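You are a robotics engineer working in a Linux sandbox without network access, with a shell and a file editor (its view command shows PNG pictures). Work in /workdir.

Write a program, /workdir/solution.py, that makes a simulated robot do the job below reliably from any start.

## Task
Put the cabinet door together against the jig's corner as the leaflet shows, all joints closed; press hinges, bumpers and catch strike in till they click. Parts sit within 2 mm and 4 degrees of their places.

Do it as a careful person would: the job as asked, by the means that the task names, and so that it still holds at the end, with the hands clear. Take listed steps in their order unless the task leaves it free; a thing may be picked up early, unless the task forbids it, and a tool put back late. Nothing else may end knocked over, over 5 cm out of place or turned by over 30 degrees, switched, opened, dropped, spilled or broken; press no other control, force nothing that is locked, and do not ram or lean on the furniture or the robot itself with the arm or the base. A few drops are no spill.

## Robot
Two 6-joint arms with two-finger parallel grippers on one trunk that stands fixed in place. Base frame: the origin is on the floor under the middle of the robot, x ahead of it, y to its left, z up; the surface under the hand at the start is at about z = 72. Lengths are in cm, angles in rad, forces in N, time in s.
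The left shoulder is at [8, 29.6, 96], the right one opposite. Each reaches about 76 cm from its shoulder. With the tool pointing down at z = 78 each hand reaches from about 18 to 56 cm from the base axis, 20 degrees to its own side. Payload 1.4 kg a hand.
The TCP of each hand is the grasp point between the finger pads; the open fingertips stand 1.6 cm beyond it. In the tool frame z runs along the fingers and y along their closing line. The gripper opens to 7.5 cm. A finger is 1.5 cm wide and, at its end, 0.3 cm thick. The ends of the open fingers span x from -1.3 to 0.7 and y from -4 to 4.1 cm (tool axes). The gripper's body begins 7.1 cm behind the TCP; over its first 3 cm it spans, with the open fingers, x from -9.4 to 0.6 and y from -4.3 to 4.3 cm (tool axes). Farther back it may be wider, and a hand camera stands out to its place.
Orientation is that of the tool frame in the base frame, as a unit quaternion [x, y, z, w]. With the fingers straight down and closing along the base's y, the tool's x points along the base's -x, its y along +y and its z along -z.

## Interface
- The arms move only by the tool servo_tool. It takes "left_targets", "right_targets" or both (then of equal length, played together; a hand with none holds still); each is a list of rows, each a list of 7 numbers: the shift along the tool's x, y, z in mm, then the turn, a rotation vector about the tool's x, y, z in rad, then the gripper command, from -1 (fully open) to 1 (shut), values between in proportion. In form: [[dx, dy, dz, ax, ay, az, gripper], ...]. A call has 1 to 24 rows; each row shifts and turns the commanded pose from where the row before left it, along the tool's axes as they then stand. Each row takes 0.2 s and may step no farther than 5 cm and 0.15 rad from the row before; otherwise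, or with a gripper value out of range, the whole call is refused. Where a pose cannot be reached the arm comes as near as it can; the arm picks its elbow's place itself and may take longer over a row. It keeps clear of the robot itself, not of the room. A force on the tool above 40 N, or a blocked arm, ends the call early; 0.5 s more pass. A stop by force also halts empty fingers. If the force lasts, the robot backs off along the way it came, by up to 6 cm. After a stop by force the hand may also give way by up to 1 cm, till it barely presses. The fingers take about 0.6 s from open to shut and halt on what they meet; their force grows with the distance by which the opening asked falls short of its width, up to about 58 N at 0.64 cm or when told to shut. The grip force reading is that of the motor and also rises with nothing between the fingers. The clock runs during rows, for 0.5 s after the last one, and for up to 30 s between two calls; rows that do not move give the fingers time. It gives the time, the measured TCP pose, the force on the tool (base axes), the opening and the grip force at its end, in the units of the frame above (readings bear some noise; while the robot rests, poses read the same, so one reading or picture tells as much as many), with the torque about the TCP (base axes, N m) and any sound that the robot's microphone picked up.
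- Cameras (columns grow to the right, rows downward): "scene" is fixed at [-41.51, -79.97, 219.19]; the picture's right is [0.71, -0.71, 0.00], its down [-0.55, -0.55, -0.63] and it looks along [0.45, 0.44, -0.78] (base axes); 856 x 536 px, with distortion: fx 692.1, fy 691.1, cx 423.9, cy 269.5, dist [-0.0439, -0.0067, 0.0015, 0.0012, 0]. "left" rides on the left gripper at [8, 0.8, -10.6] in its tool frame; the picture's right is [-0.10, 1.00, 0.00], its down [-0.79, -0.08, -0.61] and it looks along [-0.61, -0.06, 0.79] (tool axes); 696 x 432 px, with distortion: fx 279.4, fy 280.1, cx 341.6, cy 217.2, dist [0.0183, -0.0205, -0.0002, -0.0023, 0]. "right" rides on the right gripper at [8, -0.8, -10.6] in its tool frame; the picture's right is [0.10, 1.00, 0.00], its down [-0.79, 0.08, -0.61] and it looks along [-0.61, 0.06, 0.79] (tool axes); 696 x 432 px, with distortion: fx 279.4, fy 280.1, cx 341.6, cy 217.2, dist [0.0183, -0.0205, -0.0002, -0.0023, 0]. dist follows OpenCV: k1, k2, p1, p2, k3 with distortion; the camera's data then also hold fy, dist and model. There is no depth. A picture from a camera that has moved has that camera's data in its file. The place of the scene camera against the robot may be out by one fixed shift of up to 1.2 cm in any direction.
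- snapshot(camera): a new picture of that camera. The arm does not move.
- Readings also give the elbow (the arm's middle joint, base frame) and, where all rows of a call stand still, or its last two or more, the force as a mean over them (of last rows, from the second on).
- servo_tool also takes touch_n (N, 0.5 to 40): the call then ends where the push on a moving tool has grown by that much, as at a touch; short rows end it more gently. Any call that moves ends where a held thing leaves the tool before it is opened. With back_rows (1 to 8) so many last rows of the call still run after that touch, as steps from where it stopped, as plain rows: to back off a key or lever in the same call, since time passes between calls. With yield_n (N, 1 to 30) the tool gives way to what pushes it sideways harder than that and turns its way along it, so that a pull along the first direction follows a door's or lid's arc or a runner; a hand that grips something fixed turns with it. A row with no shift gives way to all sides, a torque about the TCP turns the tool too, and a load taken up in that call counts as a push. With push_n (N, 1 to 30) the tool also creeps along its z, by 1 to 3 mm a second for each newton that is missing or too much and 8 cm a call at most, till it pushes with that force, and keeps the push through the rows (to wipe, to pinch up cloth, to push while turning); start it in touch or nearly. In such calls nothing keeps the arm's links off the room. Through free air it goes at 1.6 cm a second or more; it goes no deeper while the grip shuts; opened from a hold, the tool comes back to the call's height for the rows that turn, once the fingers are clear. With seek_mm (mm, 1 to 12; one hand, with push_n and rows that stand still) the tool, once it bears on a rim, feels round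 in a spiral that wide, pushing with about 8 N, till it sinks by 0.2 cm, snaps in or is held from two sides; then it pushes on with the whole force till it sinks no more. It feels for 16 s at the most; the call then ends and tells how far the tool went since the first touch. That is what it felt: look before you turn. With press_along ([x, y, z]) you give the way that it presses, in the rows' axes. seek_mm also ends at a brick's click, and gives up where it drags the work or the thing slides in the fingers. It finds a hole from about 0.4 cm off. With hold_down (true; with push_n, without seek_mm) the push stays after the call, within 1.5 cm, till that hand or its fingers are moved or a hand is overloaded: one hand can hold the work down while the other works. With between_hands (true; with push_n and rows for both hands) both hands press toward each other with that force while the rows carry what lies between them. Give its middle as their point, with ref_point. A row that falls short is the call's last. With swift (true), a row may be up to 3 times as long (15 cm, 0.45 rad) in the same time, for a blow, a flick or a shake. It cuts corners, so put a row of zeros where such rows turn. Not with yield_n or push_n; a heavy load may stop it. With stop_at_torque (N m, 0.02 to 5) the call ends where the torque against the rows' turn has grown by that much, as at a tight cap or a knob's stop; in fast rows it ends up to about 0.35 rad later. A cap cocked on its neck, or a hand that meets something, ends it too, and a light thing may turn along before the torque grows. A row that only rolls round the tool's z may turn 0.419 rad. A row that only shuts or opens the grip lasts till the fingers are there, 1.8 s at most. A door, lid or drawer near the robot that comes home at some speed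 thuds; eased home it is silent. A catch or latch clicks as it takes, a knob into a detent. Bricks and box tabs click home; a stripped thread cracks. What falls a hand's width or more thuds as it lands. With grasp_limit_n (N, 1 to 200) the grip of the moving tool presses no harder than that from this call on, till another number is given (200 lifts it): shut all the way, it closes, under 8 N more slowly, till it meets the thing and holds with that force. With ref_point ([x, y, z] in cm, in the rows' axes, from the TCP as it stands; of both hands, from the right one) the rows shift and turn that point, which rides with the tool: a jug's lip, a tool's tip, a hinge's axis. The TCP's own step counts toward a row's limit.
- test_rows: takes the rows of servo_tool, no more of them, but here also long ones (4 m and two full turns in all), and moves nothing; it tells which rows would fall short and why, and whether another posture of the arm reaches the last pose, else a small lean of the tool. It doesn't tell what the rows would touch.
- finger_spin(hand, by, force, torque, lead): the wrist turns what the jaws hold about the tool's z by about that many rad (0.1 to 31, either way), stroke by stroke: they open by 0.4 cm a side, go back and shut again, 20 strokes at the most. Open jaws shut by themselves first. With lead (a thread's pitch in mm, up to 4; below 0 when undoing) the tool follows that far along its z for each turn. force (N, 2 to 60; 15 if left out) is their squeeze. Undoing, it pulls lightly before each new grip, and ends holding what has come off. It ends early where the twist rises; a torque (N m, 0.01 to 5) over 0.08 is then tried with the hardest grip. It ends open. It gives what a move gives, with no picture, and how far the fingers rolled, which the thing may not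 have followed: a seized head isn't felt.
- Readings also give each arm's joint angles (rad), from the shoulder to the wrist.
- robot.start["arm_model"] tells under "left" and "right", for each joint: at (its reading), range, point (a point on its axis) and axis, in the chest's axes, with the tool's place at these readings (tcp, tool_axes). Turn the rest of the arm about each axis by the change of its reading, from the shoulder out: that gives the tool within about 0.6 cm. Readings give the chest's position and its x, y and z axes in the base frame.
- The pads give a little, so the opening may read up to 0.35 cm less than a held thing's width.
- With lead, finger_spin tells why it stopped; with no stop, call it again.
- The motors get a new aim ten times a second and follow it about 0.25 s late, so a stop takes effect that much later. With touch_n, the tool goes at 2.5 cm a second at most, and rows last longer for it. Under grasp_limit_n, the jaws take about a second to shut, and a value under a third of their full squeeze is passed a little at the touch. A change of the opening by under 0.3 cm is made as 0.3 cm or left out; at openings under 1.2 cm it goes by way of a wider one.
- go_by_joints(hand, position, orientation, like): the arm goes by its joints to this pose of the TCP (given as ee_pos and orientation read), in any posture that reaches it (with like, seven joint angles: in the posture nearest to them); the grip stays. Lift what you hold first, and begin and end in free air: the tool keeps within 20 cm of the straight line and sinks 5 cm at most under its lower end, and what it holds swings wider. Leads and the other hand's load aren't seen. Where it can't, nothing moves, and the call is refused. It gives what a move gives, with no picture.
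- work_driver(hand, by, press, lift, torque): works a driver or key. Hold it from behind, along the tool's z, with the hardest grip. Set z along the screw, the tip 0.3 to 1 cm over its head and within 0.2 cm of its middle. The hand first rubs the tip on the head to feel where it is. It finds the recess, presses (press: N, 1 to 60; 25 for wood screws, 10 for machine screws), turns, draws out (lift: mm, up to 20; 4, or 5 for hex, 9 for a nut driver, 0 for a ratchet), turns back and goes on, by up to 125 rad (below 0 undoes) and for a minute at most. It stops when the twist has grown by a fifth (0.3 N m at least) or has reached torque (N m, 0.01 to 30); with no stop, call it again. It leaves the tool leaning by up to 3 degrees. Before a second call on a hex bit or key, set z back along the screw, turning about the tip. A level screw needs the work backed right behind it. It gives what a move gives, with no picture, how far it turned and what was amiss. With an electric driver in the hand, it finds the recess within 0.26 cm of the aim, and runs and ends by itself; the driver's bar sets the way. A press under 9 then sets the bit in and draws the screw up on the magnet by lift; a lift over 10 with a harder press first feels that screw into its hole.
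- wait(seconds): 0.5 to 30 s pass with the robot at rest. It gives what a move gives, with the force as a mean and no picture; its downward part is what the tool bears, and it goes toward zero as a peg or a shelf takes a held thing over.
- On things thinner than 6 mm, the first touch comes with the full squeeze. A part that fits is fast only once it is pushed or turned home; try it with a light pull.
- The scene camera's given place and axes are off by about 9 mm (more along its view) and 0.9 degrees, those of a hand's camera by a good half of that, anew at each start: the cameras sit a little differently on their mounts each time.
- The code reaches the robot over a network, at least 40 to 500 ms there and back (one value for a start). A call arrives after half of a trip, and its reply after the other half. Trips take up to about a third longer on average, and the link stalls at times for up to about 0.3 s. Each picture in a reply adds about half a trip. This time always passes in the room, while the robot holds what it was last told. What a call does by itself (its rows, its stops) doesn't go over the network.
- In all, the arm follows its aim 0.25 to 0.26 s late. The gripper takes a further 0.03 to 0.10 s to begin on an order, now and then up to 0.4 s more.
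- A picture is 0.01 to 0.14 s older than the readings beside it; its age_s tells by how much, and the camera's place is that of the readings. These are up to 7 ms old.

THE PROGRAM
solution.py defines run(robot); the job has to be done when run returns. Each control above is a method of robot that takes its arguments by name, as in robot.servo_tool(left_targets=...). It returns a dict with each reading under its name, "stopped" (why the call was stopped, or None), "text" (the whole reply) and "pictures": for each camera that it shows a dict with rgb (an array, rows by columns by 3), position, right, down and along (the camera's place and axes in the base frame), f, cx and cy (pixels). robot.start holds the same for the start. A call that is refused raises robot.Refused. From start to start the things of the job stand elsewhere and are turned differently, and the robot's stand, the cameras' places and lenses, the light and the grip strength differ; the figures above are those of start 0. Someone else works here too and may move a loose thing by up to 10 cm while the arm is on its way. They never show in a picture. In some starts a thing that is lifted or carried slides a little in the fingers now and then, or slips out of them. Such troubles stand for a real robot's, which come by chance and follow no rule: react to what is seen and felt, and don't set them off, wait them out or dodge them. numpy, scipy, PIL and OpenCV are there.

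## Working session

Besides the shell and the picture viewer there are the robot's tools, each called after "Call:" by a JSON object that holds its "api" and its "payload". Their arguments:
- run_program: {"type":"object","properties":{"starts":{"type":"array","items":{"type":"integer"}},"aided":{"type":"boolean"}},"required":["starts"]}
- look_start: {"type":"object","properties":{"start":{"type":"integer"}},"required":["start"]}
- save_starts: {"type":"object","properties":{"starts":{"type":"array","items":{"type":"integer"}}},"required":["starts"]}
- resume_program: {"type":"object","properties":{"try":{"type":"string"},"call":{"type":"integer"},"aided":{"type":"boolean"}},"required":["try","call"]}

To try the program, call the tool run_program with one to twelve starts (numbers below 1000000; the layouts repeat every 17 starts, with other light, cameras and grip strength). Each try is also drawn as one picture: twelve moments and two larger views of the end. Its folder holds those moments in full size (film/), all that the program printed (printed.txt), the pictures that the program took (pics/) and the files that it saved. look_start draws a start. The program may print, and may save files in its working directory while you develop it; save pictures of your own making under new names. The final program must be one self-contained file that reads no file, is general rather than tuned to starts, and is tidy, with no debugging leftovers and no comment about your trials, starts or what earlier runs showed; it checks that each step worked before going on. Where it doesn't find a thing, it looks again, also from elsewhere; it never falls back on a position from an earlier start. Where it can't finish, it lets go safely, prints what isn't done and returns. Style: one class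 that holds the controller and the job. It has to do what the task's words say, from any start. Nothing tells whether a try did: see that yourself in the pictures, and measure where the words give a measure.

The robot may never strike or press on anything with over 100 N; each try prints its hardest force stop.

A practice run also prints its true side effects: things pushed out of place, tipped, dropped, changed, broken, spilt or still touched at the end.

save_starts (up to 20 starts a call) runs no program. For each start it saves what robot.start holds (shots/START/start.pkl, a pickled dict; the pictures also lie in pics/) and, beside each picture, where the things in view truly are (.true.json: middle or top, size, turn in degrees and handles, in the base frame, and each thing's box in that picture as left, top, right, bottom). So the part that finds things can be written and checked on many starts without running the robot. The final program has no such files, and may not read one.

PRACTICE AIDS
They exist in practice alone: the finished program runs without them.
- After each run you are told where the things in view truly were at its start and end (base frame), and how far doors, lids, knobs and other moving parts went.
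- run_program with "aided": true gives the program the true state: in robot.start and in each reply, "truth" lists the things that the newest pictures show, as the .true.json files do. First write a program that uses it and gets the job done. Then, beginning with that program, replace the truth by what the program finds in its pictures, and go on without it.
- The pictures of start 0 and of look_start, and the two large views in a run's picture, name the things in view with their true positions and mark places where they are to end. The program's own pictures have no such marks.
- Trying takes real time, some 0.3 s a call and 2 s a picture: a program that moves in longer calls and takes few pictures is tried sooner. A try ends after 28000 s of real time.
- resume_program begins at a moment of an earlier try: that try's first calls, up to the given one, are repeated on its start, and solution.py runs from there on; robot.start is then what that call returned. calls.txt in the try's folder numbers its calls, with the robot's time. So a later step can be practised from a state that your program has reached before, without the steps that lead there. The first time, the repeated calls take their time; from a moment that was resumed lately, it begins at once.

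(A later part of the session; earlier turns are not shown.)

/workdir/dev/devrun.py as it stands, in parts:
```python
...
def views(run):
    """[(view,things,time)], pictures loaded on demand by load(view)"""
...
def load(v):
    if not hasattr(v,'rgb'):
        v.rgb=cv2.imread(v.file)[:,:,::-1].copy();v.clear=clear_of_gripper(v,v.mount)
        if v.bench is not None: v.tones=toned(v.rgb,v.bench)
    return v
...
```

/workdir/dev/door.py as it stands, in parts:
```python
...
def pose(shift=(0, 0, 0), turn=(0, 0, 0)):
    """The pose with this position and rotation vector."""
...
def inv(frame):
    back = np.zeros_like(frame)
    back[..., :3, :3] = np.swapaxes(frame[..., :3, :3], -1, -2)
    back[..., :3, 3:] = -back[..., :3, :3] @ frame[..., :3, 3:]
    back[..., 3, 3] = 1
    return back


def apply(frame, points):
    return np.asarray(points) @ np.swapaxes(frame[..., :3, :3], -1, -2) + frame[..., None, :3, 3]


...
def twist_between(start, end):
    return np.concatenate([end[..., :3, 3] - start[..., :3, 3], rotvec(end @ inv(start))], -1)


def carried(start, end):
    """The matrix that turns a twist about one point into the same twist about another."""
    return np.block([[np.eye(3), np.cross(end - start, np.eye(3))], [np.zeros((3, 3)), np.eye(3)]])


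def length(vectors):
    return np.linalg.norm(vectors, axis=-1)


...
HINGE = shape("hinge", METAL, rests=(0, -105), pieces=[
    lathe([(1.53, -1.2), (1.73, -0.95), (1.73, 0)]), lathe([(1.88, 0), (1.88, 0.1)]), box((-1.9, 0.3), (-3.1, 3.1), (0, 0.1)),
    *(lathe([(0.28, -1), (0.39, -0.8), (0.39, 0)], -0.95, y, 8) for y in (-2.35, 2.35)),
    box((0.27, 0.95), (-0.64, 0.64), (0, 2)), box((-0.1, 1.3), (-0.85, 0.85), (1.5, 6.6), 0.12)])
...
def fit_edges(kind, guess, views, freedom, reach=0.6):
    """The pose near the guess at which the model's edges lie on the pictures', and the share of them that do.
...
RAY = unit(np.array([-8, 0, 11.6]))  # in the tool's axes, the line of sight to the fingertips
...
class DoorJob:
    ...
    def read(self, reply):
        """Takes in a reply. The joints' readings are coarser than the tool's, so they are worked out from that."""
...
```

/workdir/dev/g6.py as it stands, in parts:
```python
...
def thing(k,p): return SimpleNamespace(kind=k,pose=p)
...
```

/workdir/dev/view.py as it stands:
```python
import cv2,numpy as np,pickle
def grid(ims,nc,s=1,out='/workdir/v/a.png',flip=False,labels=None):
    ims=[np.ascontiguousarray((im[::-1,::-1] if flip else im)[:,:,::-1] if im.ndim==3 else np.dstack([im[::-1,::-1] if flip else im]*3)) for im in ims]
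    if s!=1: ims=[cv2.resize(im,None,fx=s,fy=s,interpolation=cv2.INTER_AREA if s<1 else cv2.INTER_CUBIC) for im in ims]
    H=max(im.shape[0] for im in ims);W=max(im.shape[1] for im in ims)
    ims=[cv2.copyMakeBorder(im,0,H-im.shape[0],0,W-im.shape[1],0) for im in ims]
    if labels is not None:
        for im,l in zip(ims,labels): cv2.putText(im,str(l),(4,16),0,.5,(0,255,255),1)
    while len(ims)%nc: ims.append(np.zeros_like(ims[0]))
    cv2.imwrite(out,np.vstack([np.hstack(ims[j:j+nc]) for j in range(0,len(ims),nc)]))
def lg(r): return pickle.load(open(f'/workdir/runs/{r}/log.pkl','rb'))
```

```bash
cd /workdir/dev; cat ed.py build.sh mkinst.py devrun.py lg.sh ih1.py q8.py; head -c 1500 ../runs/048_start154/calls.txt; ls ../runs/048_start154 | head -30
```

```text
import re
D='/workdir/dev/src/'
def sub(f,a,b,n=1):
    s=open(D+f).read(); assert a in s,(f,a); open(D+f,'w').write(s.replace(a,b) if n==0 else s.replace(a,b,n))
def fn(f,name,new):
    """replace a function or method by name"""
    s=open(D+f).read()
    m=re.search(r'^( *)(@staticmethod\n *)?def '+name+r'\(.*?(?=^\1(?:def |@|# ---|class |[A-Z_]+[ ,].*=)|^[^ \n]|\Z)',s,re.S|re.M); assert m,(f,name)
    tail=m[0][len(m[0].rstrip('\n')):]
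    open(D+f,'w').write(s[:m.start()]+(new.strip('\n')+tail if new.strip() else '')+s[m.end():])
def add(f,new):
    s=open(D+f).read(); open(D+f,'w').write(s.rstrip('\n')+'\n'+new.rstrip('\n')+'\n')
cat /workdir/dev/src/*.py > /workdir/dev/door.py
"""self-contained instrumented solution"""
import re,ast,sys
d=open('/workdir/dev/door.py').read(); r=open('/workdir/dev/devrun.py').read()
r=r.replace('import door\nfrom door import *\n','').replace('vars(door).values()','list(globals().values())').replace('LIMIT=[8500]','LIMIT=[%s]'%(sys.argv[1] if len(sys.argv)>1 else 6000))
def top(s):
    out=set()
    for n in ast.parse(s).body:
        if isinstance(n,(ast.FunctionDef,ast.ClassDef)): out.add(n.name)
        elif isinstance(n,ast.Assign): out|={m.id for t in n.targets for m in ast.walk(t) if isinstance(m,ast.Name)}
    return out
print('clash',top(d)&top(r))
open('/workdir/solution.py','w').write("import os; os.environ['OPENBLAS_NUM_THREADS']='1'\n"+d+'\n'+r+'\ndef run(robot): whole(robot)\n')
import os; os.environ['OPENBLAS_NUM_THREADS']='1'
import pickle,time,sys,io,json,zlib
import numpy as np,cv2
cv2.setNumThreads(1)
import door
from door import *
np.set_printoptions(precision=2,suppress=True,linewidth=220)
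KINDS={v.name:v for v in vars(door).values() if isinstance(v,SimpleNamespace) and hasattr(v,'pieces')}
T0=time.time();LIMIT=[8500];SEEN={}
class Late(BaseException): pass
class Rec:
    def __init__(s,robot,n=0):
        s._r=robot; s.start=robot.start; s.Refused=robot.Refused; s.n=n; s.log=[]
    def __getattr__(s,name):
        f=getattr(s._r,name)
        def g(**kw):
            if time.time()-T0>LIMIT[0]: LIMIT[0]=1e9; raise Late
            r=f(**kw); s.n+=1
            odd=[l for l in r.get('text','').split('\n') if l and name!='snapshot' and not l.startswith(('stops so far','left_','right_','chest ','time'))]
            odd=[l for l in odd if SEEN.setdefault(l[:14],[]).append(0) or len(SEEN[l[:14]])<3 or any(w in l for w in ('heard','stopped','reach','commanded','short'))]
            if odd: print('  [%s] TEXT'%r.get('time'),' | '.join(odd)[:300])
            return r
        return g
class P(pickle.Pickler):
    def persistent_id(s,o):
        if isinstance(o,SimpleNamespace) and hasattr(o,'pieces') and KINDS.get(getattr(o,'name',0)) is o: return o.name
        if isinstance(o,Rec): return 'robot'
class U(pickle.Unpickler):
    def persistent_load(s,i): return None if i=='robot' else KINDS[i]
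def dump(o,f):
    with open(f,'wb') as h: P(h).dump(o)
def undump(f): return U(open(f,'rb')).load()
def save(job,name):
    d=dict(job.__dict__); d.pop('troubles'); d['reply']={k:v for k,v in d['reply'].items() if k!='pictures'}
    if name!='cal':
        for a in job.arms: a.views=[]
    dump((job.robot.n,d),f'ck_{name}.pkl'); print('CHECKPOINT',name,'call',job.robot.n,'t',job.reply.get('time'))
def restore(path,robot,cls=DoorJob):
    n,d=undump(path); job=cls.__new__(cls); job.__dict__.update(d); job.robot=Rec(robot,n) if robot is not None else None
    for a in job.arms:
        for k,v in dict(force=np.zeros(3),point=FINGERTIP,origin=None).items(): a.__dict__.setdefault(k,v)
    job.__dict__.setdefault('surveyed',True); job.__dict__.setdefault('clicks',0); job.__dict__.setdefault('pops',0); job.__dict__.setdefault('step',None)
    job.__dict__.setdefault('anchors',job.things[:1])
    for t in job.things: t.__dict__.setdefault('riders',[]); t.__dict__.setdefault('home',False); t.__dict__.setdefault('tried',[]); t.__dict__.setdefault('pressed',[]); t.__dict__.setdefault('clicked',False)
    for t in job.things:
        if 'goal' not in t.__dict__: t.goal=min((g for k,g,_,_ in DOOR if k is t.kind),key=lambda g:length((g-t.pose)[:3,3]),default=None) if t.home else None
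    job.troubles=(RuntimeError,ValueError,cv2.error)+((robot.Refused,) if robot is not None else ())
    if robot is not None: job.read(robot.start)
    return job
def layout(robot):
    """which of the 17 layouts, by the folder's name"""
    i=int(os.getcwd().split('start')[-1])%17
    return i,pickle.load(open('/workdir/dev/lay.pkl','rb'))[i]
def things(j):
    for t in j.things[2:]: print('  ',t.kind.name,apply(t.pose,[t.kind.middle])[0],'z',t.pose[:3,2],'yaw %.0f'%np.degrees(np.arctan2(t.pose[1,1],t.pose[0,1])))
def door7(robot):
    j=restore('/workdir/runs/022_start7/ck_d.pkl',robot);k=restore('/workdir/runs/025_start7/ck_cal.pkl',None)
    j.wall=k.wall;j.clutter=k.clutter;j.things+=[t for t in k.things if t.kind.rims is None]
    j.all(CATCH_STILE)[0].pose=pose([-20.25,-14,.95]);j.all(HINGE_STILE)[0].pose=pose([-2.75,-14,.95])
    return j
def ck(j,name): j.read(j.robot.wait(seconds=.5)); save(j,name)
def keep(j):
    """keeps the data of all views; the pictures are in pics/"""
    snap=DoorJob.snapshot
    def s(self,arm):
        v=snap(self,arm)
        with open('views.pkl','ab') as h: P(h).dump(({k:x for k,x in vars(v).items() if k not in('rgb','tones','clear')},arm.bench,arm.mount,[(t.kind,t.pose.copy(),t.home) for t in self.things],self.reply['time']))
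        return v
    DoorJob.snapshot=s
    def note(self,*w):
        print(f"[{self.reply['time']:.0f}]",*w)
        if w[0]=='FAILED' and 'RuntimeError' not in w[1]: traceback.print_exc(file=sys.stdout)
    DoorJob.note=note
    DoorJob.checkpoint=lambda self,name:(ck(self,name),print('  cpu %.0f rss %d'%(time.process_time(),resource.getrusage(0).ru_maxrss//1024)),things(self) if name in('cal','x') else 0)
import resource,glob,traceback
def views(run):
    """[(view,things,time)], pictures loaded on demand by load(view)"""
    out=[];h=open(f'/workdir/runs/{run}/views.pkl','rb')
    pics=sorted(glob.glob(f'/workdir/runs/{run}/pics/*.png'),key=lambda f:int(f.split('/')[-1].split('_')[0]))
    while True:
        try: d,bench,mount,ts,t=U(h).load()
        except EOFError: break
        v=SimpleNamespace(**d,bench=bench,mount=mount,time=t,things=[SimpleNamespace(kind=k,pose=f,home=o,riders=[],tried=[],pressed=[],goal=None) for k,f,o in ts]);out.append(v)
    for v,f in zip(out[::-1],pics[::-1]): v.file=f
    return out
def load(v):
    if not hasattr(v,'rgb'):
        v.rgb=cv2.imread(v.file)[:,:,::-1].copy();v.clear=clear_of_gripper(v,v.mount)
        if v.bench is not None: v.tones=toned(v.rgb,v.bench)
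    return v
def whole(robot):
    j=DoorJob(Rec(robot)); keep(j)
    try: j.run()
    except (Exception,Late):
        traceback.print_exc(file=sys.stdout); ck(j,'crash')
    print('\n'*40+'END cpu %.0f wall %.0f'%(time.process_time(),time.time()-T0),'home',''.join(t.kind.name[0] for t in j.things if t.home))
#!/bin/sh
# lg.sh run t0 t1
awk -v a=$2 -v b=$3 '{ if (match($0,/^\[[0-9]+\]/)) t=substr($0,2,RLENGTH-2)+0; if (t>=a && t<=b && $0!="") print }' /workdir/runs/$1/printed.txt | sed 's/  */ /g; s/\[ /[/g; s/ \]/]/g; s/-0\. /0 /g; s/-0\.\]/0]/g; s/0\. /0 /g' | cut -c1-${4:-200}
import glob,re,numpy as np
# in-hand fits: score and change, per kind
for run in sorted(glob.glob('/workdir/runs/04[578]_*')):
    L=[l for l in open(run+'/printed.txt').read().split('\n') if 'restless' not in l]
    for i,l in enumerate(L):
        if ' in hand' in l and ' fit ' in L[i-1]:
            m=re.match(r'\[(\d+)\]\s+fit ([a-z ]+) ([\d.]+) ([\d.]+) \[(.*?)\]',L[i-1]); tw=np.array(m[5].split(),float)
            s=float(m[3]); big=np.linalg.norm(tw[:3])>0.45 or np.linalg.norm(tw[3:])>0.09
            first='closed' in L[i-2] or 'closed' in L[i-3]
            if s<(0.5 if m[2] not in('bumper','catch strike') else .3) or big: print(run[-3:],m[1],m[2],s,m[4],tw,'first' if first else '')
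import sys; sys.argv=sys.argv[:1]
from devrun import *
real=DoorJob.insert
exec(open('p6.py').read())
DoorJob.insert=real; QUIET=('  fit',' closed',' swept',' wiggled',' touched',' at')
j=restore('/workdir/runs/045_start139/ck_h2.pkl',None); j.robot=Fake(j);j.troubles=(RuntimeError,)
for a in j.arms: a.command=a.reading;a.trim*=0;a.held=None;a.asked=a.opening
j.read(j.robot.rep())
ot=DoorJob.touch
def t2(s,arm,tool):
    r=ot(s,arm,tool)
    if arm.held: print('touch',arm.held.pose[:3,3])
    return r
DoorJob.touch=t2
j.fit_hardware(); j.close_up()
1 4.1 s servo_tool
2 5.7 s servo_tool
3 7.1 s wait
4 7.6 s snapshot
5 9.3 s wait
6 9.8 s snapshot
7 11.8 s servo_tool
8 13.3 s wait
9 13.8 s snapshot
10 15.5 s wait
11 16.0 s snapshot
12 18.8 s servo_tool
13 23.4 s servo_tool
14 25.0 s wait
15 25.5 s snapshot
16 27.2 s wait
17 27.7 s snapshot
18 30.8 s servo_tool
19 32.4 s wait
20 32.9 s snapshot
21 34.6 s wait
22 35.1 s snapshot
23 38.6 s servo_tool
24 40.1 s wait
25 40.5 s snapshot
26 42.4 s wait
27 42.8 s snapshot
28 46.6 s servo_tool
29 48.2 s wait
30 48.8 s snapshot
31 50.4 s wait
32 50.9 s snapshot
33 54.2 s servo_tool
34 55.7 s wait
35 56.1 s snapshot
36 57.8 s wait
37 58.4 s snapshot
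38 61.8 s servo_tool
39 63.2 s wait
40 63.8 s snapshot
41 65.4 s wait
42 65.8 s snapshot
43 70.3 s servo_tool
44 71.8 s wait
45 72.2 s snapshot
46 73.8 s wait
47 74.4 s snapshot
48 78.4 s servo_tool
49 79.9 s wait
50 80.3 s snapshot
51 82.0 s wait
52 82.5 s snapshot
53 86.7 s servo_tool
54 88.2 s wait
55 88.7 s snapshot
56 90.3 s wait
57 90.8 s snapshot
58 95.1 s servo_tool
59 96.6 s wait
60 97.0 s snapshot
61 98.8 s wait
62 99.2 s snapshot
63 104.7 s servo_tool
64 106.2 s wait
65 106.7 s snapshot
66 108.3 s wait
67 108.8 s snapshot
68 128.6 s servo_tool
69 133.7 s servo_tool
70 135.2 s wait
71 135.8 s snapshot
72 138.8 s servo_tool
73 140.3 s wait
74 140.7 s snapshot
75 145.2 s servo_tool
76 146.6 s wait
77 147.1 s snapshot
78 153.5 s servo_tool
79 156.8 s servo_tool
80 162.9 s servo_tool
81 165.0 s servo_tool
82 166.5 s wait
83 166.9 s calls.txt
ck_b1.pkl
ck_b2.pkl
ck_b3.pkl
ck_b4.pkl
ck_b5.pkl
ck_b6.pkl
ck_b7.pkl
ck_cal.pkl
ck_clear.pkl
ck_end.pkl
ck_h1.pkl
ck_x.pkl
film
film.png
pics
printed.txt
solution.py
views.pkl
```

```bash
cd /workdir/dev; sh lg.sh 048_start154 1530 1700 170 | grep -v restless | cut -c1-170; cat z3.py v2.py
```

```text
[1535] put [0.39 0.08 0.37 0.01 -0.01 0]
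[1541] plan hinge r 8.6 = 3.5+1.0+4.1+0.0 GOAL [-2.2 -22.2 1.9] 1.0 z [0 -0.5 -0.87] [0.5 0 -0.87] cam -0.5 -0.5 w 1.7 2.8 
[1551] fit hinge 1.01 0.84 [0 0.05 0.25 -0.03 0.01 0] [-3.6 -36.87 0.85]
[1570] closed 1.72 [0.03 0.12 -0.04 0 0.01 0]
[1574] fit hinge 0.83 0.77 [-0.03 0.14 -0.04 0.01 0 0.] [-3.71 -37.14 4.52]
[1574] in hand 1.72 [0.16 0 4.74]
[1582] fit hinge 0.06 0.35 [0.47 -0.01 -0.59 0 -0.15 0] [-1.89 -22.4 4.22]
[1582] in hand 1.72 [0.16 0 4.74]
[1598] fit hinge stile 0.88 0.88 [-0.07 0.27 -0.36 0 0.02 0.] [-2.82 -13.96 0.59]
[1598] fit hinge 0.38 0.56 [0.33 0 0 0 0 0.] [-2.19 -22.22 2.76]
[1598] sticks out 5.935747361258105
[1598] at [0.07 -0.27 0.] way [0.97 0.26 0.] turn [0.79 -2.56 -0.01]
[1605] touched 0 [0.09 0.05 -0.2] 0.20
[1610] swept [0.16 -0.09 -0.29] 0.29
[1612] wiggled 3.5 [0.68 0.05 -0.49] 0.49
[1614] wiggled 5 [1.31 0.11 -0.87] 0.87
[1616] press 6 [0.33 0.02 -0.08] [1.3, -0.1, 11.1]
[1618] press 9 [0.43 0.02 -0.16] [0.3, -1.2, 14.4]
[1619] press 13 [0.46 0.02 -0.12] [2.4, 0.3, 18.1]
 [1621.2] TEXT stopped in row 3 (right hand): the arm was blocked; the commanded pose is now the measured one
[1621] STOPPED stopped in row 3 (right hand): the arm was blocked; the commanded pose is now the measured one
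[1622] press 16 [0.52 -0.09 0.01] [-3.2, -2.3, -0.2]
[1628] fingertips 1 [0.34 0 -0.94] 5.8
[1637] fit hinge 0.13 0.19 [0.26 -0.1 0.02 0 0 0.] [-1.99 -22.34 1.92]
[1657] fit hinge 0.23 0.13 [-0.04 -0.06 0.35 0 0 0.] [-2.29 -22.3 2.25]
[1657] FAILED RuntimeError("the hinge isn't in its hole")
[1668] again hinge 0.21 [-1.95 -22.28 1.6]
[1668] find hinge 0.34 [-2.12 -22.08 3.89] [0.1 0.97 -0.23]
[1682] close 0.27 [-3.06 -20.75 3.61] [0.06 -0.95 -0.3]
[1682] find hinge 0.33 [-2.44 -21.04 4.01] [0.1 0.98 -0.16]
[1693] close 0.3 [-1.94 -21.31 3.92] [-0.34 -0.9 -0.27]
[1693] find hinge 0.31 [-2.71 -21.89 3.56] [-0.33 -0.92 -0.21]
from v2 import *
# z3.py run kindname times... : crops round the believed thing, plain and with overlay
V=views(sys.argv[1]);kind=sys.argv[2];ims=[];labs=[]
for t in map(float,sys.argv[3:]):
    v=min(V,key=lambda v:abs(v.time-t));load(v)
    cands=[th for th in v.things if th.kind.name==kind]
    th=min(cands,key=lambda th:length(th.pose[:3,3]-apply(v.pose,[[0,0,16]])[0]))
    p=project(v,th.pose[None,:3,3])[0][0]
    s=4;h=55
    x,y=int(np.clip(p[0],h,696-h)),int(np.clip(p[1],h,432-h))
    a=cv2.resize(bright(v.rgb),None,fx=s,fy=s,interpolation=cv2.INTER_CUBIC)[(y-h)*s:(y+h)*s,(x-h)*s:(x+h)*s]
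    b=over(v,s=s)[(y-h)*s:(y+h)*s,(x-h)*s:(x+h)*s]
    ims+=[a,b];labs+=['%.0f %s'%(v.time,v.hand[0]),'']
show(ims,4,1,labels=labs)
from devrun import *
from view import grid as show
def bright(im): return np.clip(255*(im/255.*(90/max(np.median(im),20)))**.8,0,255).astype(np.uint8)
def over(v,ts=None,s=1,kinds=None):
    load(v);im=cv2.resize(bright(v.rgb),None,fx=s,fy=s,interpolation=cv2.INTER_CUBIC)
    for t in (v.things if ts is None else ts):
        k,f=t.kind,t.pose
        if kinds and k.name not in kinds: continue
        e=silhouette(v,k.pieces,inv(v.pose)@f) if k.rims is None else k.rims
        sp,ok=project(v,apply(f,e[:,0]))
        for p in (sp[ok]+.5)*s-.5: cv2.circle(im,(int(round(p[0])),int(round(p[1]))),int(s>1.5),(255,0,0),-1)
    return im
if __name__=='__main__':
    V=views(sys.argv[1])
    if len(sys.argv)==2: print([(i,round(v.time),v.hand[0]) for i,v in enumerate(V)]);sys.exit()
    T=[float(a) for a in sys.argv[2:]]; W=[min(V,key=lambda v:abs(v.time-t)) for t in T]
    show([over(v) for v in W],min(2,len(W)) if len(W)<5 else 3,1 if len(W)<5 else .75,labels=['%.0f'%v.time for v in W])
```

```bash
cd /workdir/dev; python3 ih1.py; sed -n '/^def fitted/,/^def [a-z_]*(/p;/^def judged/,/^def [a-z_]*(/p;/^def likely_poses/,/^def [a-z_]*(/p' src/30_find.py; grep -n "^def " src/30_find.py src/40_plan.py
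```

```text
121 1206 hinge 0.38 0.55 [ 0.13  0.03 -0.25 -0.01  0.04  0.  ] first
121 1216 hinge 0.45 0.62 [-0.02  0.1  -0.11  0.   -0.   -0.  ] 
121 1261 hinge 0.41 0.79 [-0.08  0.03  0.06  0.    0.01 -0.  ] 
121 1324 hinge 0.23 0.4 [ 0.03  0.05  0.03 -0.01  0.01  0.  ] first
121 1384 hinge 0.16 0.68 [-0.01 -0.01 -0.01  0.    0.02 -0.  ] 
121 2064 catch strike 0.08 0.3 [ 0.06 -0.03  0.05  0.    0.    0.  ] 
121 2327 catch strike 0.27 0.09 [-0.1   0.05 -0.07  0.    0.   -0.  ] 
125 1146 catch stile 0.31 0.31 [ 0.14 -0.11 -0.13  0.   -0.14  0.01] 
125 1345 hinge 0.18 0.35 [0.01 0.03 0.05 0.   0.   0.  ] first
125 1388 hinge 0.77 0.57 [ 0.27 -0.37 -0.38 -0.06 -0.04 -0.  ] first
125 1394 hinge 0.35 0.74 [-0.44 -0.01  0.41 -0.    0.11 -0.  ] 
125 1538 hinge 0.48 0.65 [ 0.03  0.02  0.02 -0.   -0.   -0.  ] first
125 1552 hinge 0.85 0.87 [-0.02  0.4   0.3   0.08  0.    0.  ] 
126 1060 hinge 0.54 0.56 [ 0.41  0.22 -0.23 -0.06  0.19  0.06] first
126 1070 hinge 0.81 0.63 [ 0.47  0.26  0.19 -0.05  0.08  0.03] 
126 1164 hinge 0.46 0.63 [ 0.07 -0.05  0.21 -0.01 -0.01  0.  ] first
126 1174 hinge 0.47 0.64 [-0.05  0.01 -0.07 -0.01  0.01 -0.  ] 
126 1435 hinge 0.47 0.92 [ 0.    0.01 -0.06  0.    0.01  0.  ] 
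129 1161 hinge 0.13 0.3 [ 0.06 -0.03 -0.2   0.02  0.04  0.  ] first
129 1307 hinge 0.43 0.6 [ 0.47  0.13 -0.13 -0.03  0.07 -0.03] first
129 1312 hinge 0.74 0.77 [ 0.31  0.33 -0.19 -0.09  0.06 -0.03] 
129 1355 hinge 0.13 0.3 [ 0.01 -0.01 -0.19  0.02  0.04  0.  ] first
132 568 plank 0.81 0.81 [ 0.05  0.02  0.48  0.   -0.04  0.  ] first
132 968 hinge 0.47 0.52 [-0.02 -0.02  0.06  0.04 -0.    0.  ] 
132 1123 hinge 0.47 0.57 [-0.01 -0.07  0.06  0.02 -0.    0.  ] 
132 1300 catch strike 0.1 0.55 [ 0.01  0.   -0.    0.    0.    0.  ] 
134 1082 hinge 0.3 0.47 [ 0.   -0.06 -0.15  0.02  0.01 -0.  ] first
134 1241 hinge 0.29 0.46 [ 0.04 -0.   -0.12 -0.01  0.04 -0.  ] first
134 1280 hinge 0.28 0.45 [ 0.03  0.04 -0.17 -0.04  0.02  0.  ] first
139 1274 hinge 0.27 0.44 [ 0.09  0.03 -0.22 -0.    0.04  0.  ] first
139 1334 hinge 0.39 0.78 [-0.04  0.06  0.05  0.03  0.   -0.  ] first
139 1574 hinge 0.46 0.63 [ 0.18 -0.1   0.    0.03  0.04  0.01] first
139 1591 hinge 0.65 0.62 [ 0.14  0.36 -0.08 -0.1   0.06  0.04] 
139 1757 hinge 0.32 0.84 [ 0.03 -0.   -0.03  0.   -0.    0.  ] 
139 1837 catch strike 0.02 0.19 [-0.08 -0.01 -0.46  0.   -0.01 -0.  ] first
139 2002 catch strike 0.0 0.11 [-0.04 -0.01 -0.34 -0.    0.01 -0.  ] 
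139 2064 catch strike 0.0 0.17 [-0.05 -0.01 -0.28 -0.    0.    0.  ] first
139 2302 catch strike 0.22 0.39 [-0.03 -0.02 -0.02  0.    0.    0.  ] first
139 2463 catch strike 0.15 0.39 [ 0.    0.01  0.   -0.    0.   -0.  ] 
139 2517 catch strike 0.18 0.35 [-0.05  0.08 -0.05 -0.   -0.    0.  ] first
139 2701 catch strike 0.07 0.39 [-0. -0. -0.  0.  0. -0.] 
t77 1246 hinge 0.36 0.53 [ 0.07 -0.01 -0.33  0.02  0.07 -0.  ] first
t77 1257 hinge 0.3 0.47 [-0.16  0.35 -0.11  0.08  0.04 -0.  ] 
t77 1463 hinge 0.48 0.77 [-0.02  0.42  0.07  0.06  0.    0.  ] 
t88 879 rail 0.48 0.48 [-0.02 -0.21  0.06  0.01  0.   -0.  ] 
t88 1767 hinge 0.3 0.47 [ 0.04 -0.01 -0.3  -0.    0.05 -0.  ] first
t88 1822 hinge 0.46 0.73 [ 0.03  0.25  0.35 -0.02 -0.    0.  ] first
t88 1830 hinge 0.45 0.62 [-0.22  0.01  0.3   0.    0.01  0.  ] 
t88 1976 hinge 0.35 0.52 [ 0.12 -0.07 -0.09  0.04  0.06  0.02] first
t88 2144 hinge 0.13 0.8 [-0.21 -0.02  0.04 -0.    0.03  0.  ] 
141 520 plank 0.4 0.4 [-0.02  0.03  0.16  0.   -0.01 -0.  ] first
141 1126 hinge 0.39 0.54 [-0.03  0.5  -0.17  0.14  0.    0.  ] 
141 1320 hinge 0.46 0.68 [-0.    0.16  0.02  0.05 -0.    0.  ] 
142 871 plank 0.77 0.77 [ 0.17  0.06  0.45  0.01 -0.05  0.  ] first
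142 1663 hinge 0.34 0.51 [-0.02 -0.05 -0.11  0.    0.   -0.  ] first
142 1798 catch strike 0.21 0.55 [-0.01  0.01  0.    0.    0.   -0.  ] 
142 1848 catch strike 0.26 0.35 [-0.27  0.16 -0.16  0.   -0.    0.  ] 
142 2296 bumper 0.29 0.42 [ 0.11 -0.05  0.1   0.    0.    0.  ] first
143 1096 hinge 0.25 0.34 [ 0.4  -0.09 -0.19  0.    0.15 -0.04] first
143 1201 hinge 0.48 0.65 [ 0.01 -0.04 -0.04  0.02  0.01 -0.  ] first
143 1470 hinge 0.36 0.74 [ 0.01  0.01 -0.03  0.   -0.    0.  ] 
144 1257 hinge 0.33 0.5 [-0.01  0.02 -0.06  0.    0.    0.  ] first
144 1315 hinge 0.4 0.86 [ 0.01  0.01 -0.01  0.   -0.01  0.  ] 
145 1234 hinge 0.21 0.38 [ 0.1   0.01 -0.29  0.02  0.05  0.  ] first
145 1566 catch strike 0.06 0.23 [-0.07 -0.   -0.2  -0.    0.    0.  ] first
145 2034 bumper 0.29 0.7 [-0.   -0.   -0.01 -0.01 -0.    0.  ] 
146 1175 hinge 0.22 0.35 [ 0.    0.01 -0.29  0.03  0.05  0.  ] first
146 1383 hinge 0.45 0.62 [ 0.32  0.13  0.   -0.03  0.06 -0.02] first
146 1436 hinge 0.21 0.38 [ 0.   -0.   -0.32  0.03  0.05  0.  ] first
146 1446 hinge 0.64 0.88 [ 0.46  0.24  0.18  0.04 -0.07  0.  ] 
148 1422 hinge 0.09 0.26 [ 0.12  0.03 -0.04 -0.04  0.06 -0.01] first
148 1474 hinge 0.46 0.63 [ 0.11  0.01 -0.26 -0.    0.04  0.  ] first
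148 1485 hinge 0.39 0.56 [-0.06  0.15 -0.14  0.01 -0.   -0.  ] 
149 1095 hinge 0.41 0.58 [-0.02  0.03  0.   -0.02 -0.    0.  ] first
149 1357 hinge 0.48 0.87 [0.01 0.02 0.04 0.01 0.   0.  ] 
150 1084 hinge 0.19 0.36 [ 0.06 -0.1  -0.4   0.09  0.07 -0.01] first
150 1093 hinge 0.33 0.5 [-0.1   0.28  0.04 -0.01 -0.01 -0.  ] 
150 1194 hinge 0.43 0.6 [ 0.06 -0.06 -0.48  0.03  0.08 -0.  ] first
150 1203 hinge 0.28 0.45 [-0.04  0.11 -0.24  0.05  0.03 -0.  ] 
150 1247 hinge 0.34 0.85 [-0.13  0.01  0.11  0.    0.03  0.  ] 
151 1058 hinge 0.26 0.43 [ 0.03  0.05 -0.14 -0.04  0.02  0.  ] first
151 1174 hinge 0.36 0.53 [ 0.05  0.01 -0.45 -0.03  0.08  0.  ] first
151 1180 hinge 0.38 0.55 [ 0.05  0.07  0.08 -0.    0.    0.  ] 
151 1214 hinge 0.2 0.37 [ 0.02  0.02 -0.12 -0.03  0.02 -0.  ] first
152 1196 hinge 0.43 0.48 [-0.02 -0.05  0.02 -0.02  0.   -0.  ] 
152 1319 hinge 0.12 0.29 [ 0.01 -0.04 -0.26 -0.05  0.02 -0.01] first
152 1329 hinge 0.37 0.46 [ 0.01 -0.   -0.28  0.05  0.03  0.  ] 
152 1381 hinge 0.27 0.28 [ 0.02 -0.03 -0.33  0.05  0.02 -0.  ] first
152 1390 hinge 0.42 0.59 [-0.18  0.37 -0.05  0.05  0.02 -0.  ] 
153 661 plank 0.76 0.76 [ 0.27  0.01  0.39  0.   -0.04  0.  ] first
153 668 plank 0.77 0.77 [-0.03 -0.01 -0.61 -0.06  0.    0.  ] 
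154 1514 hinge 0.48 0.65 [ 0.07  0.04 -0.04 -0.01  0.01  0.  ] first
154 1582 hinge 0.06 0.35 [ 0.47 -0.01 -0.59 -0.   -0.15 -0.  ] 
155 838 rail 0.48 0.48 [-0.04  0.07 -0.01  0.    0.   -0.  ] 
155 877 rail 0.05 0.05 [ 0.02 -0.03 -0.06 -0.02 -0.01 -0.  ] 
155 921 rail 0.25 0.08 [ 1.18 -2.09 -0.8  -0.12 -0.07 -0.  ] 
155 1208 hinge 0.37 0.54 [ 0.08  0.   -0.17 -0.01  0.05 -0.  ] first
155 1217 hinge 0.41 0.58 [-0.01  0.01 -0.05  0.01  0.01  0.  ] 
155 1261 hinge 0.47 0.66 [ 0.06  0.04 -0.23  0.   -0.05 -0.  ] 
155 1333 hinge 0.22 0.39 [ 0.01  0.02  0.04 -0.01  0.    0.  ] first
155 1385 hinge 0.25 0.83 [-0.15 -0.    0.1  -0.    0.05  0.  ] 
156 1112 hinge 0.44 0.61 [ 0.12  0.06 -0.1  -0.    0.02  0.  ] first
156 1167 hinge 0.4 0.76 [ 0.06  0.08  0.06 -0.   -0.   -0.  ] first
156 1174 hinge 0.48 0.65 [-0.1   0.05  0.09  0.    0.   -0.  ] 
156 1321 hinge 0.29 0.46 [ 0.21 -0.18  0.09  0.04  0.06  0.02] first
156 1667 catch strike 0.09 0.26 [-0.04 -0.01 -0.21 -0.    0.    0.  ] first
157 1191 hinge 0.24 0.41 [ 0.07  0.02 -0.32  0.01  0.06  0.  ] first
157 1200 hinge 0.48 0.63 [-0.03  0.02 -0.09  0.05  0.    0.  ] 
157 1244 hinge 0.3 0.47 [-0.07 -0.02 -0.02  0.    0.   -0.  ] 
157 1408 hinge 0.37 0.53 [ 0.04  0.05  0.   -0.    0.    0.  ] first
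158 377 bumper 0.81 0.5 [-0.19  0.39 -0.16  0.    0.    0.  ] first
158 1255 rail 0.01 0.01 [-0.02  0.   -0.02 -0.   -0.01  0.  ] 
158 1607 hinge 0.49 0.73 [ 0.    0.32 -0.05  0.03  0.    0.  ] 
158 1812 hinge 0.5 0.81 [ 0.03  0.7  -0.21  0.04 -0.    0.  ] 
159 382 hinge stile 0.93 0.93 [-0.02 -0.   -0.72  0.    0.   -0.  ] 
159 823 plank 0.77 0.77 [ 0.18  0.04 -0.42 -0.01  0.05  0.  ] first
159 1440 hinge 0.6 0.7 [-0.11 -0.24 -0.17  0.09 -0.04 -0.  ] first
159 1555 hinge 0.41 0.58 [-0.01 -0.   -0.18  0.04  0.02 -0.  ] first
159 1602 hinge 0.34 0.9 [-0.02  0.01  0.02 -0.    0.02  0.  ] 
def likely_poses(kind, views, guess, reach):
    """The four poses near a guess in which a piece of hardware best matches the pictures, then the best of its other rests."""
    middle = apply(guess, [kind.middle])[0]
    spot = np.r_[middle[:2], apply(guess, kind.points)[:, 2].min()]
    frames, steps = pose(spot) @ lying(kind, 30 if kind is HINGE else 16), np.linspace(-reach, reach, 25)
    shifts = grid(steps, steps, [0])
    scores = overlaps(kind, frames, shifts, best_views(views, kind, guess, 3))
    order = np.argsort(-scores.max(1))
    ranks = np.union1d(range(4), np.unique(frames[order, 2, 2].round(2), return_index=True)[1])
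    return [pose(shifts[scores[i].argmax()]) @ frames[i] for i in order[ranks]]


def marks_seen(kind, frame, views):
def fitted(kind, guess, views, plain, freedom, reach):
    """The pose fitted from a guess, its score (about 1 for the real thing, below 0.5 for none) and the share of its edges seen.

    The plain views are the same ones without what looks like the part's material but is something else.
    """
    count = 3 if kind.rims is None else 6
    frame, share = fit_edges(kind, guess, best_views(views, kind, guess, count), freedom, reach)
    if kind.rims is not None:
        return frame, share, share
    cover = overlaps(kind, [frame], np.zeros((1, 3)), best_views(plain, kind, guess, count)).item()
    return frame, 1.45 * share ** 0.3 * cover ** 1.5, share


def judged(kind, guess, views, plain):
def judged(kind, guess, views, plain):
    """As fitted, but it also counts whether a board's marks are there and whether hardware lies as it mostly does."""
    frame, score, _ = fitted(kind, guess, views, plain, freedom_of(kind, guess), 0.5 if kind.rims is None else 0.8)
    if len(kind.marks):
        score *= 0.55 + 0.55 * marks_seen(kind, frame, best_views(views, kind, frame, 6))
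    elif kind.rims is None and abs(frame[2, 2] - kind.rests[int(kind is HINGE), 2, 2]) > 0.3:
        score *= 0.86
    if kind is STRIKE:
        score *= 0.62 + 0.38 * head_seen(frame, best_views(views, kind, frame, 3))
    return frame, score * (1.15 if kind is BUMPER else 1)


def exposed(thing, relief):
src/30_find.py:6:def under(relief, points):
src/30_find.py:12:def overhead(views, colour, points):
src/30_find.py:23:def footprint(image, low, cell, pieces, value=1):
src/30_find.py:31:def placed(kind, frame):
src/30_find.py:35:def standing_out(likely, plan):
src/30_find.py:41:def lying(kind, count):
src/30_find.py:51:def proposals(kind, views, low, high, ground, count, unmasked=()):
src/30_find.py:83:def best_views(views, kind, frame, count=4):
src/30_find.py:91:def in_front(piece):
src/30_find.py:97:def masked(view, pieces):
src/30_find.py:104:def zoomed(view, spot, cell, size):
src/30_find.py:113:def overlaps(kind, frames, shifts, views):
src/30_find.py:135:def likely_poses(kind, views, guess, reach):
src/30_find.py:147:def marks_seen(kind, frame, views):
src/30_find.py:159:def head_seen(frame, views):
src/30_find.py:172:def find_jig(views):
src/30_find.py:187:def find_wall(views):
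src/30_find.py:193:def wall_pieces(wall):
src/30_find.py:197:def clutter(views, things, wall):
src/30_find.py:227:def tilted(frame):
src/30_find.py:231:def resting(kind, frame, ground):
src/30_find.py:238:def freedom_of(kind, frame):
src/30_find.py:245:def viewing_distance(kind):
src/30_find.py:249:def fitted(kind, guess, views, plain, freedom, reach):
src/30_find.py:262:def judged(kind, guess, views, plain):
src/30_find.py:274:def exposed(thing, relief):
src/40_plan.py:8:def raise_map(heights, thing):
src/40_plan.py:22:def grown(heights):
src/40_plan.py:28:def gaps(relief, points):
src/40_plan.py:33:def gripper_points(opening):
src/40_plan.py:45:def room(arm, relief, tools, opening, load=None, least_slack=0.04, in_flight=False):
src/40_plan.py:67:def strain(arm, tools):
src/40_plan.py:74:def awkwardness(arm, relief, tools, opening, hover=2.5):
src/40_plan.py:83:def to_ease(arm, points):
src/40_plan.py:89:def route(arm, relief, goal, load):
src/40_plan.py:113:def lowest(tools, opening=0):
src/40_plan.py:118:def board_grasps(kind, pitches):
src/40_plan.py:129:def arm_grasps(pitches):
src/40_plan.py:136:def under_pads(tools, points):
src/40_plan.py:142:def end_on(middle, headings, depths, shifts):
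src/40_plan.py:149:def cup_grasps(headings):
src/40_plan.py:159:def head_grasps(kind, pitches):
src/40_plan.py:168:def grasps_of(kind, spacing):
src/40_plan.py:182:def outline(kind):
src/40_plan.py:191:def levelled(thing):
```

```bash
cd /workdir/dev; cat > ih2.py <<'E'
from v2 import *
import re,time
def cases(run):
    L=[l for l in open(f'/workdir/runs/{run}/printed.txt').read().split('\n') if 'restless' not in l]
    for i,l in enumerate(L):
        if ' in hand' in l and ' fit hinge ' in L[i-1]:
            m=re.match(r'\[(\d+)\]\s+fit ([a-z ]+) ([\d.]+) ([\d.]+) \[(.*?)\]',L[i-1])
            if m[2]=='hinge' and float(m[3])<0.55: yield float(m[1]),float(m[3]),float(m[4]),'closed' in L[i-2] or 'closed' in L[i-3]
def freedom_for(tool,thing):
    zero=np.zeros(3);size=length(thing.kind.points).max()
    f=np.array([[*0.3*np.cross(Y,RAY),*zero],[*min(0.3,size/50)*RAY,*zero],[*0.03*Y,*zero],[*zero,*0.005*X],[*zero,*0.08*Y],[*zero,*0.005*Z]])@np.kron(np.eye(2),tool[:3,:3].T)
    return f@carried(apply(tool,[Z])[0],thing.pose[:3,3]).T
ims=[];labs=[]
for run in sys.argv[1:]:
    V=views(run)
    for t,s,sh,first in cases(run):
        v=min(V,key=lambda v:abs(v.time-t));load(v);tool=v.pose@inv(v.mount)
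        th=min([x for x in v.things if x.kind is HINGE],key=lambda x:length(x.pose[:3,3]-tool[:3,3]))
        fr=freedom_for(tool,th);t0=time.time()
        base=fit_edges(HINGE,th.pose,[v],fr,0.6)
        out=[]
        for a in (-40,-30,-20,-10,10,20,30,40):
          for d in (-0.6,0,0.6):
            g=tool@pose(Z+d*np.cross(Y,RAY),np.radians(a)*Y)@pose(-Z)@inv(tool)@th.pose
            f,share=fit_edges(HINGE,g,[v],fr,0.6);out.append((share,a,d,f))
        share,a,d,f=max(out,key=lambda o:o[0])
        tw=twist_between(inv(tool)@th.pose,inv(tool)@f)
        print(run[-3:],t,'first' if first else '     ',s,sh,'base %.2f'%base[1],'best %.2f'%share,a,d,tw[:3],'%.0f'%np.degrees(tw[4]),'%.1fs'%(time.time()-t0),flush=True)
E
(python3 ih2.py 048_start154 048_start150 048_start152 048_start155 048_start157 > o1.txt &  python3 ih2.py 048_start151 048_start156 047_start148 047_start146 047_start143 045_start129 045_start125 > o2.txt; wait); cat o1.txt o2.txt; python3 z3.py 048_start154 hinge 1574 1582 1598 1637
```

```text
154 1328.0       0.53 0.7 base 0.70 best 0.70 -10 0 [ 0.02  0.02 -0.09] 0 0.6s
154 1514.0 first 0.48 0.65 base 0.65 best 0.72 10 -0.6 [-0.19  0.    0.15] 9 0.4s
154 1582.0       0.06 0.35 base 0.35 best 0.59 10 0.6 [ 0.71 -0.04  0.43] 5 0.5s
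150 1084.0 first 0.19 0.36 base 0.36 best 0.37 -20 0 [-0.83 -0.02 -1.57] -21 0.4s
150 1093.0       0.33 0.5 base 0.51 best 0.52 -20 0 [-0.75  0.01 -1.54] -21 0.4s
150 1194.0 first 0.43 0.6 base 0.59 best 0.58 10 0 [ 0.23 -0.02  0.41] 5 0.5s
150 1203.0       0.28 0.45 base 0.46 best 0.58 -10 0.6 [0.09 0.02 0.01] -6 0.5s
150 1247.0       0.34 0.85 base 0.85 best 0.87 20 -0.6 [ 0.1   0.02 -0.18] 3 0.5s
152 1196.0       0.43 0.48 base 0.48 best 0.51 -10 0.6 [-0.06  0.04  0.09] -0 0.5s
152 1319.0 first 0.12 0.29 base 0.29 best 0.40 -10 0 [-0.67 -0.   -0.97] -12 0.5s
152 1329.0       0.37 0.46 base 0.46 best 0.57 -10 -0.6 [-0.57 -0.   -0.89] -10 0.5s
152 1381.0 first 0.27 0.28 base 0.28 best 0.52 -10 -0.6 [-0.76 -0.   -0.68] -3 0.4s
152 1390.0       0.42 0.59 base 0.59 best 0.59 -20 0 [-0.8  -0.   -1.68] -21 0.5s
155 1208.0 first 0.37 0.54 base 0.54 best 0.59 -40 -0.6 [-1.43  0.   -3.63] -43 0.5s
155 1217.0       0.41 0.58 base 0.58 best 0.48 10 -0.6 [-0.1  -0.01  0.31] 9 0.5s
155 1261.0       0.47 0.66 base 0.66 best 0.65 10 0 [0.02 0.04 0.24] -2 0.5s
155 1333.0 first 0.22 0.39 base 0.39 best 0.56 -10 -0.6 [-1.28 -0.01 -1.36] -10 0.4s
155 1385.0       0.25 0.83 base 0.83 best 0.83 10 0 [ 0.11 -0.   -0.15] 3 0.5s
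157 1191.0 first 0.24 0.41 base 0.41 best 0.55 -40 -0.6 [-1.17 -0.   -3.84] -40 0.4s
157 1200.0       0.48 0.63 base 0.63 best 0.82 -10 0.6 [ 0.28 -0.01 -0.18] -7 0.5s
157 1244.0       0.3 0.47 base 0.47 best 0.49 -10 0 [ 0.05 -0.02 -0.02] -0 0.5s
157 1408.0 first 0.37 0.53 base 0.53 best 0.60 10 -0.6 [-0.16  0.01  0.16] 7 0.5s
151 1058.0 first 0.26 0.43 base 0.43 best 0.38 -30 -0.6 [-1.29 -0.   -2.96] -31 0.5s
151 1068.0       0.54 0.71 base 0.71 best 0.45 10 -0.6 [-0.03 -0.06  0.02] 7 0.5s
151 1174.0 first 0.36 0.53 base 0.53 best 0.51 -20 -0.6 [-0.78 -0.02 -1.3 ] -17 0.4s
151 1180.0       0.38 0.55 base 0.55 best 0.56 -20 -0.6 [-0.82 -0.02 -1.21] -16 0.5s
151 1214.0 first 0.2 0.37 base 0.37 best 0.39 -30 -0.6 [-1.24 -0.01 -3.12] -33 0.5s
156 1112.0 first 0.44 0.61 base 0.60 best 0.48 10 -0.6 [-0.2   0.04  0.31] 9 0.5s
156 1167.0 first 0.4 0.76 base 0.76 best 0.78 10 0 [ 0.01  0.05 -0.12] 0 0.5s
156 1174.0       0.48 0.65 base 0.65 best 0.65 10 0 [-0.    0.06 -0.16] 1 0.5s
156 1321.0 first 0.29 0.46 base 0.46 best 0.44 -10 0 [-0.3   0.04  0.03] -2 0.5s
148 1284.0       0.52 0.7 base 0.70 best 0.68 -10 0 [-0.15 -0.01  0.12] -5 0.5s
148 1422.0 first 0.09 0.26 base 0.27 best 0.51 -20 0 [-0.29 -0.02 -0.32] -15 0.5s
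148 1474.0 first 0.46 0.63 base 0.63 best 0.54 10 -0.6 [0.01 0.02 0.31] 10 0.5s
148 1485.0       0.39 0.56 base 0.56 best 0.45 -20 0 [-0.92 -0.   -1.42] -18 0.5s
146 1175.0 first 0.22 0.35 base 0.35 best 0.44 10 -0.6 [-0.16  0.01  0.07] 7 0.5s
146 1383.0 first 0.45 0.62 base 0.62 best 0.63 -10 0 [-0.28 -0.04  0.19] 3 0.5s
146 1436.0 first 0.21 0.38 base 0.38 best 0.47 10 -0.6 [-0.11  0.01  0.07] 7 0.5s
143 1096.0 first 0.25 0.34 base 0.34 best 0.44 20 -0.6 [-0.09 -0.02  0.43] 15 0.6s
143 1201.0 first 0.48 0.65 base 0.65 best 0.68 10 -0.6 [-0.15 -0.    0.17] 8 0.5s
143 1212.0       0.52 0.83 base 0.83 best 0.82 10 -0.6 [-0.05  0.02  0.12] 7 0.5s
143 1416.0 first 0.52 0.64 base 0.64 best 0.59 10 -0.6 [-0.05  0.02  0.16] 9 0.5s
143 1431.0       0.54 0.91 base 0.91 best 0.86 10 -0.6 [-0.04  0.    0.17] 10 0.5s
143 1470.0       0.36 0.74 base 0.72 best 0.68 10 0 [ 0.04  0.01 -0.04] 3 0.5s
129 1161.0 first 0.13 0.3 base 0.30 best 0.45 10 -0.6 [-0.02  0.01  0.33] 10 0.4s
129 1307.0 first 0.43 0.6 base 0.60 best 0.54 -10 0 [-0.34 -0.08  0.34] 2 0.5s
129 1355.0 first 0.13 0.3 base 0.30 best 0.46 10 -0.6 [0.01 0.   0.27] 10 0.4s
125 1345.0 first 0.18 0.35 base 0.35 best 0.48 -30 -0.6 [-1.44 -0.   -3.49] -38 0.4s
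125 1394.0       0.35 0.74 base 0.75 best 0.73 10 0 [ 0.31 -0.01 -0.53] 7 0.5s
125 1538.0 first 0.48 0.65 base 0.65 best 0.53 -10 -0.6 [-0.58 -0.02 -0.88] -10 0.5s
```

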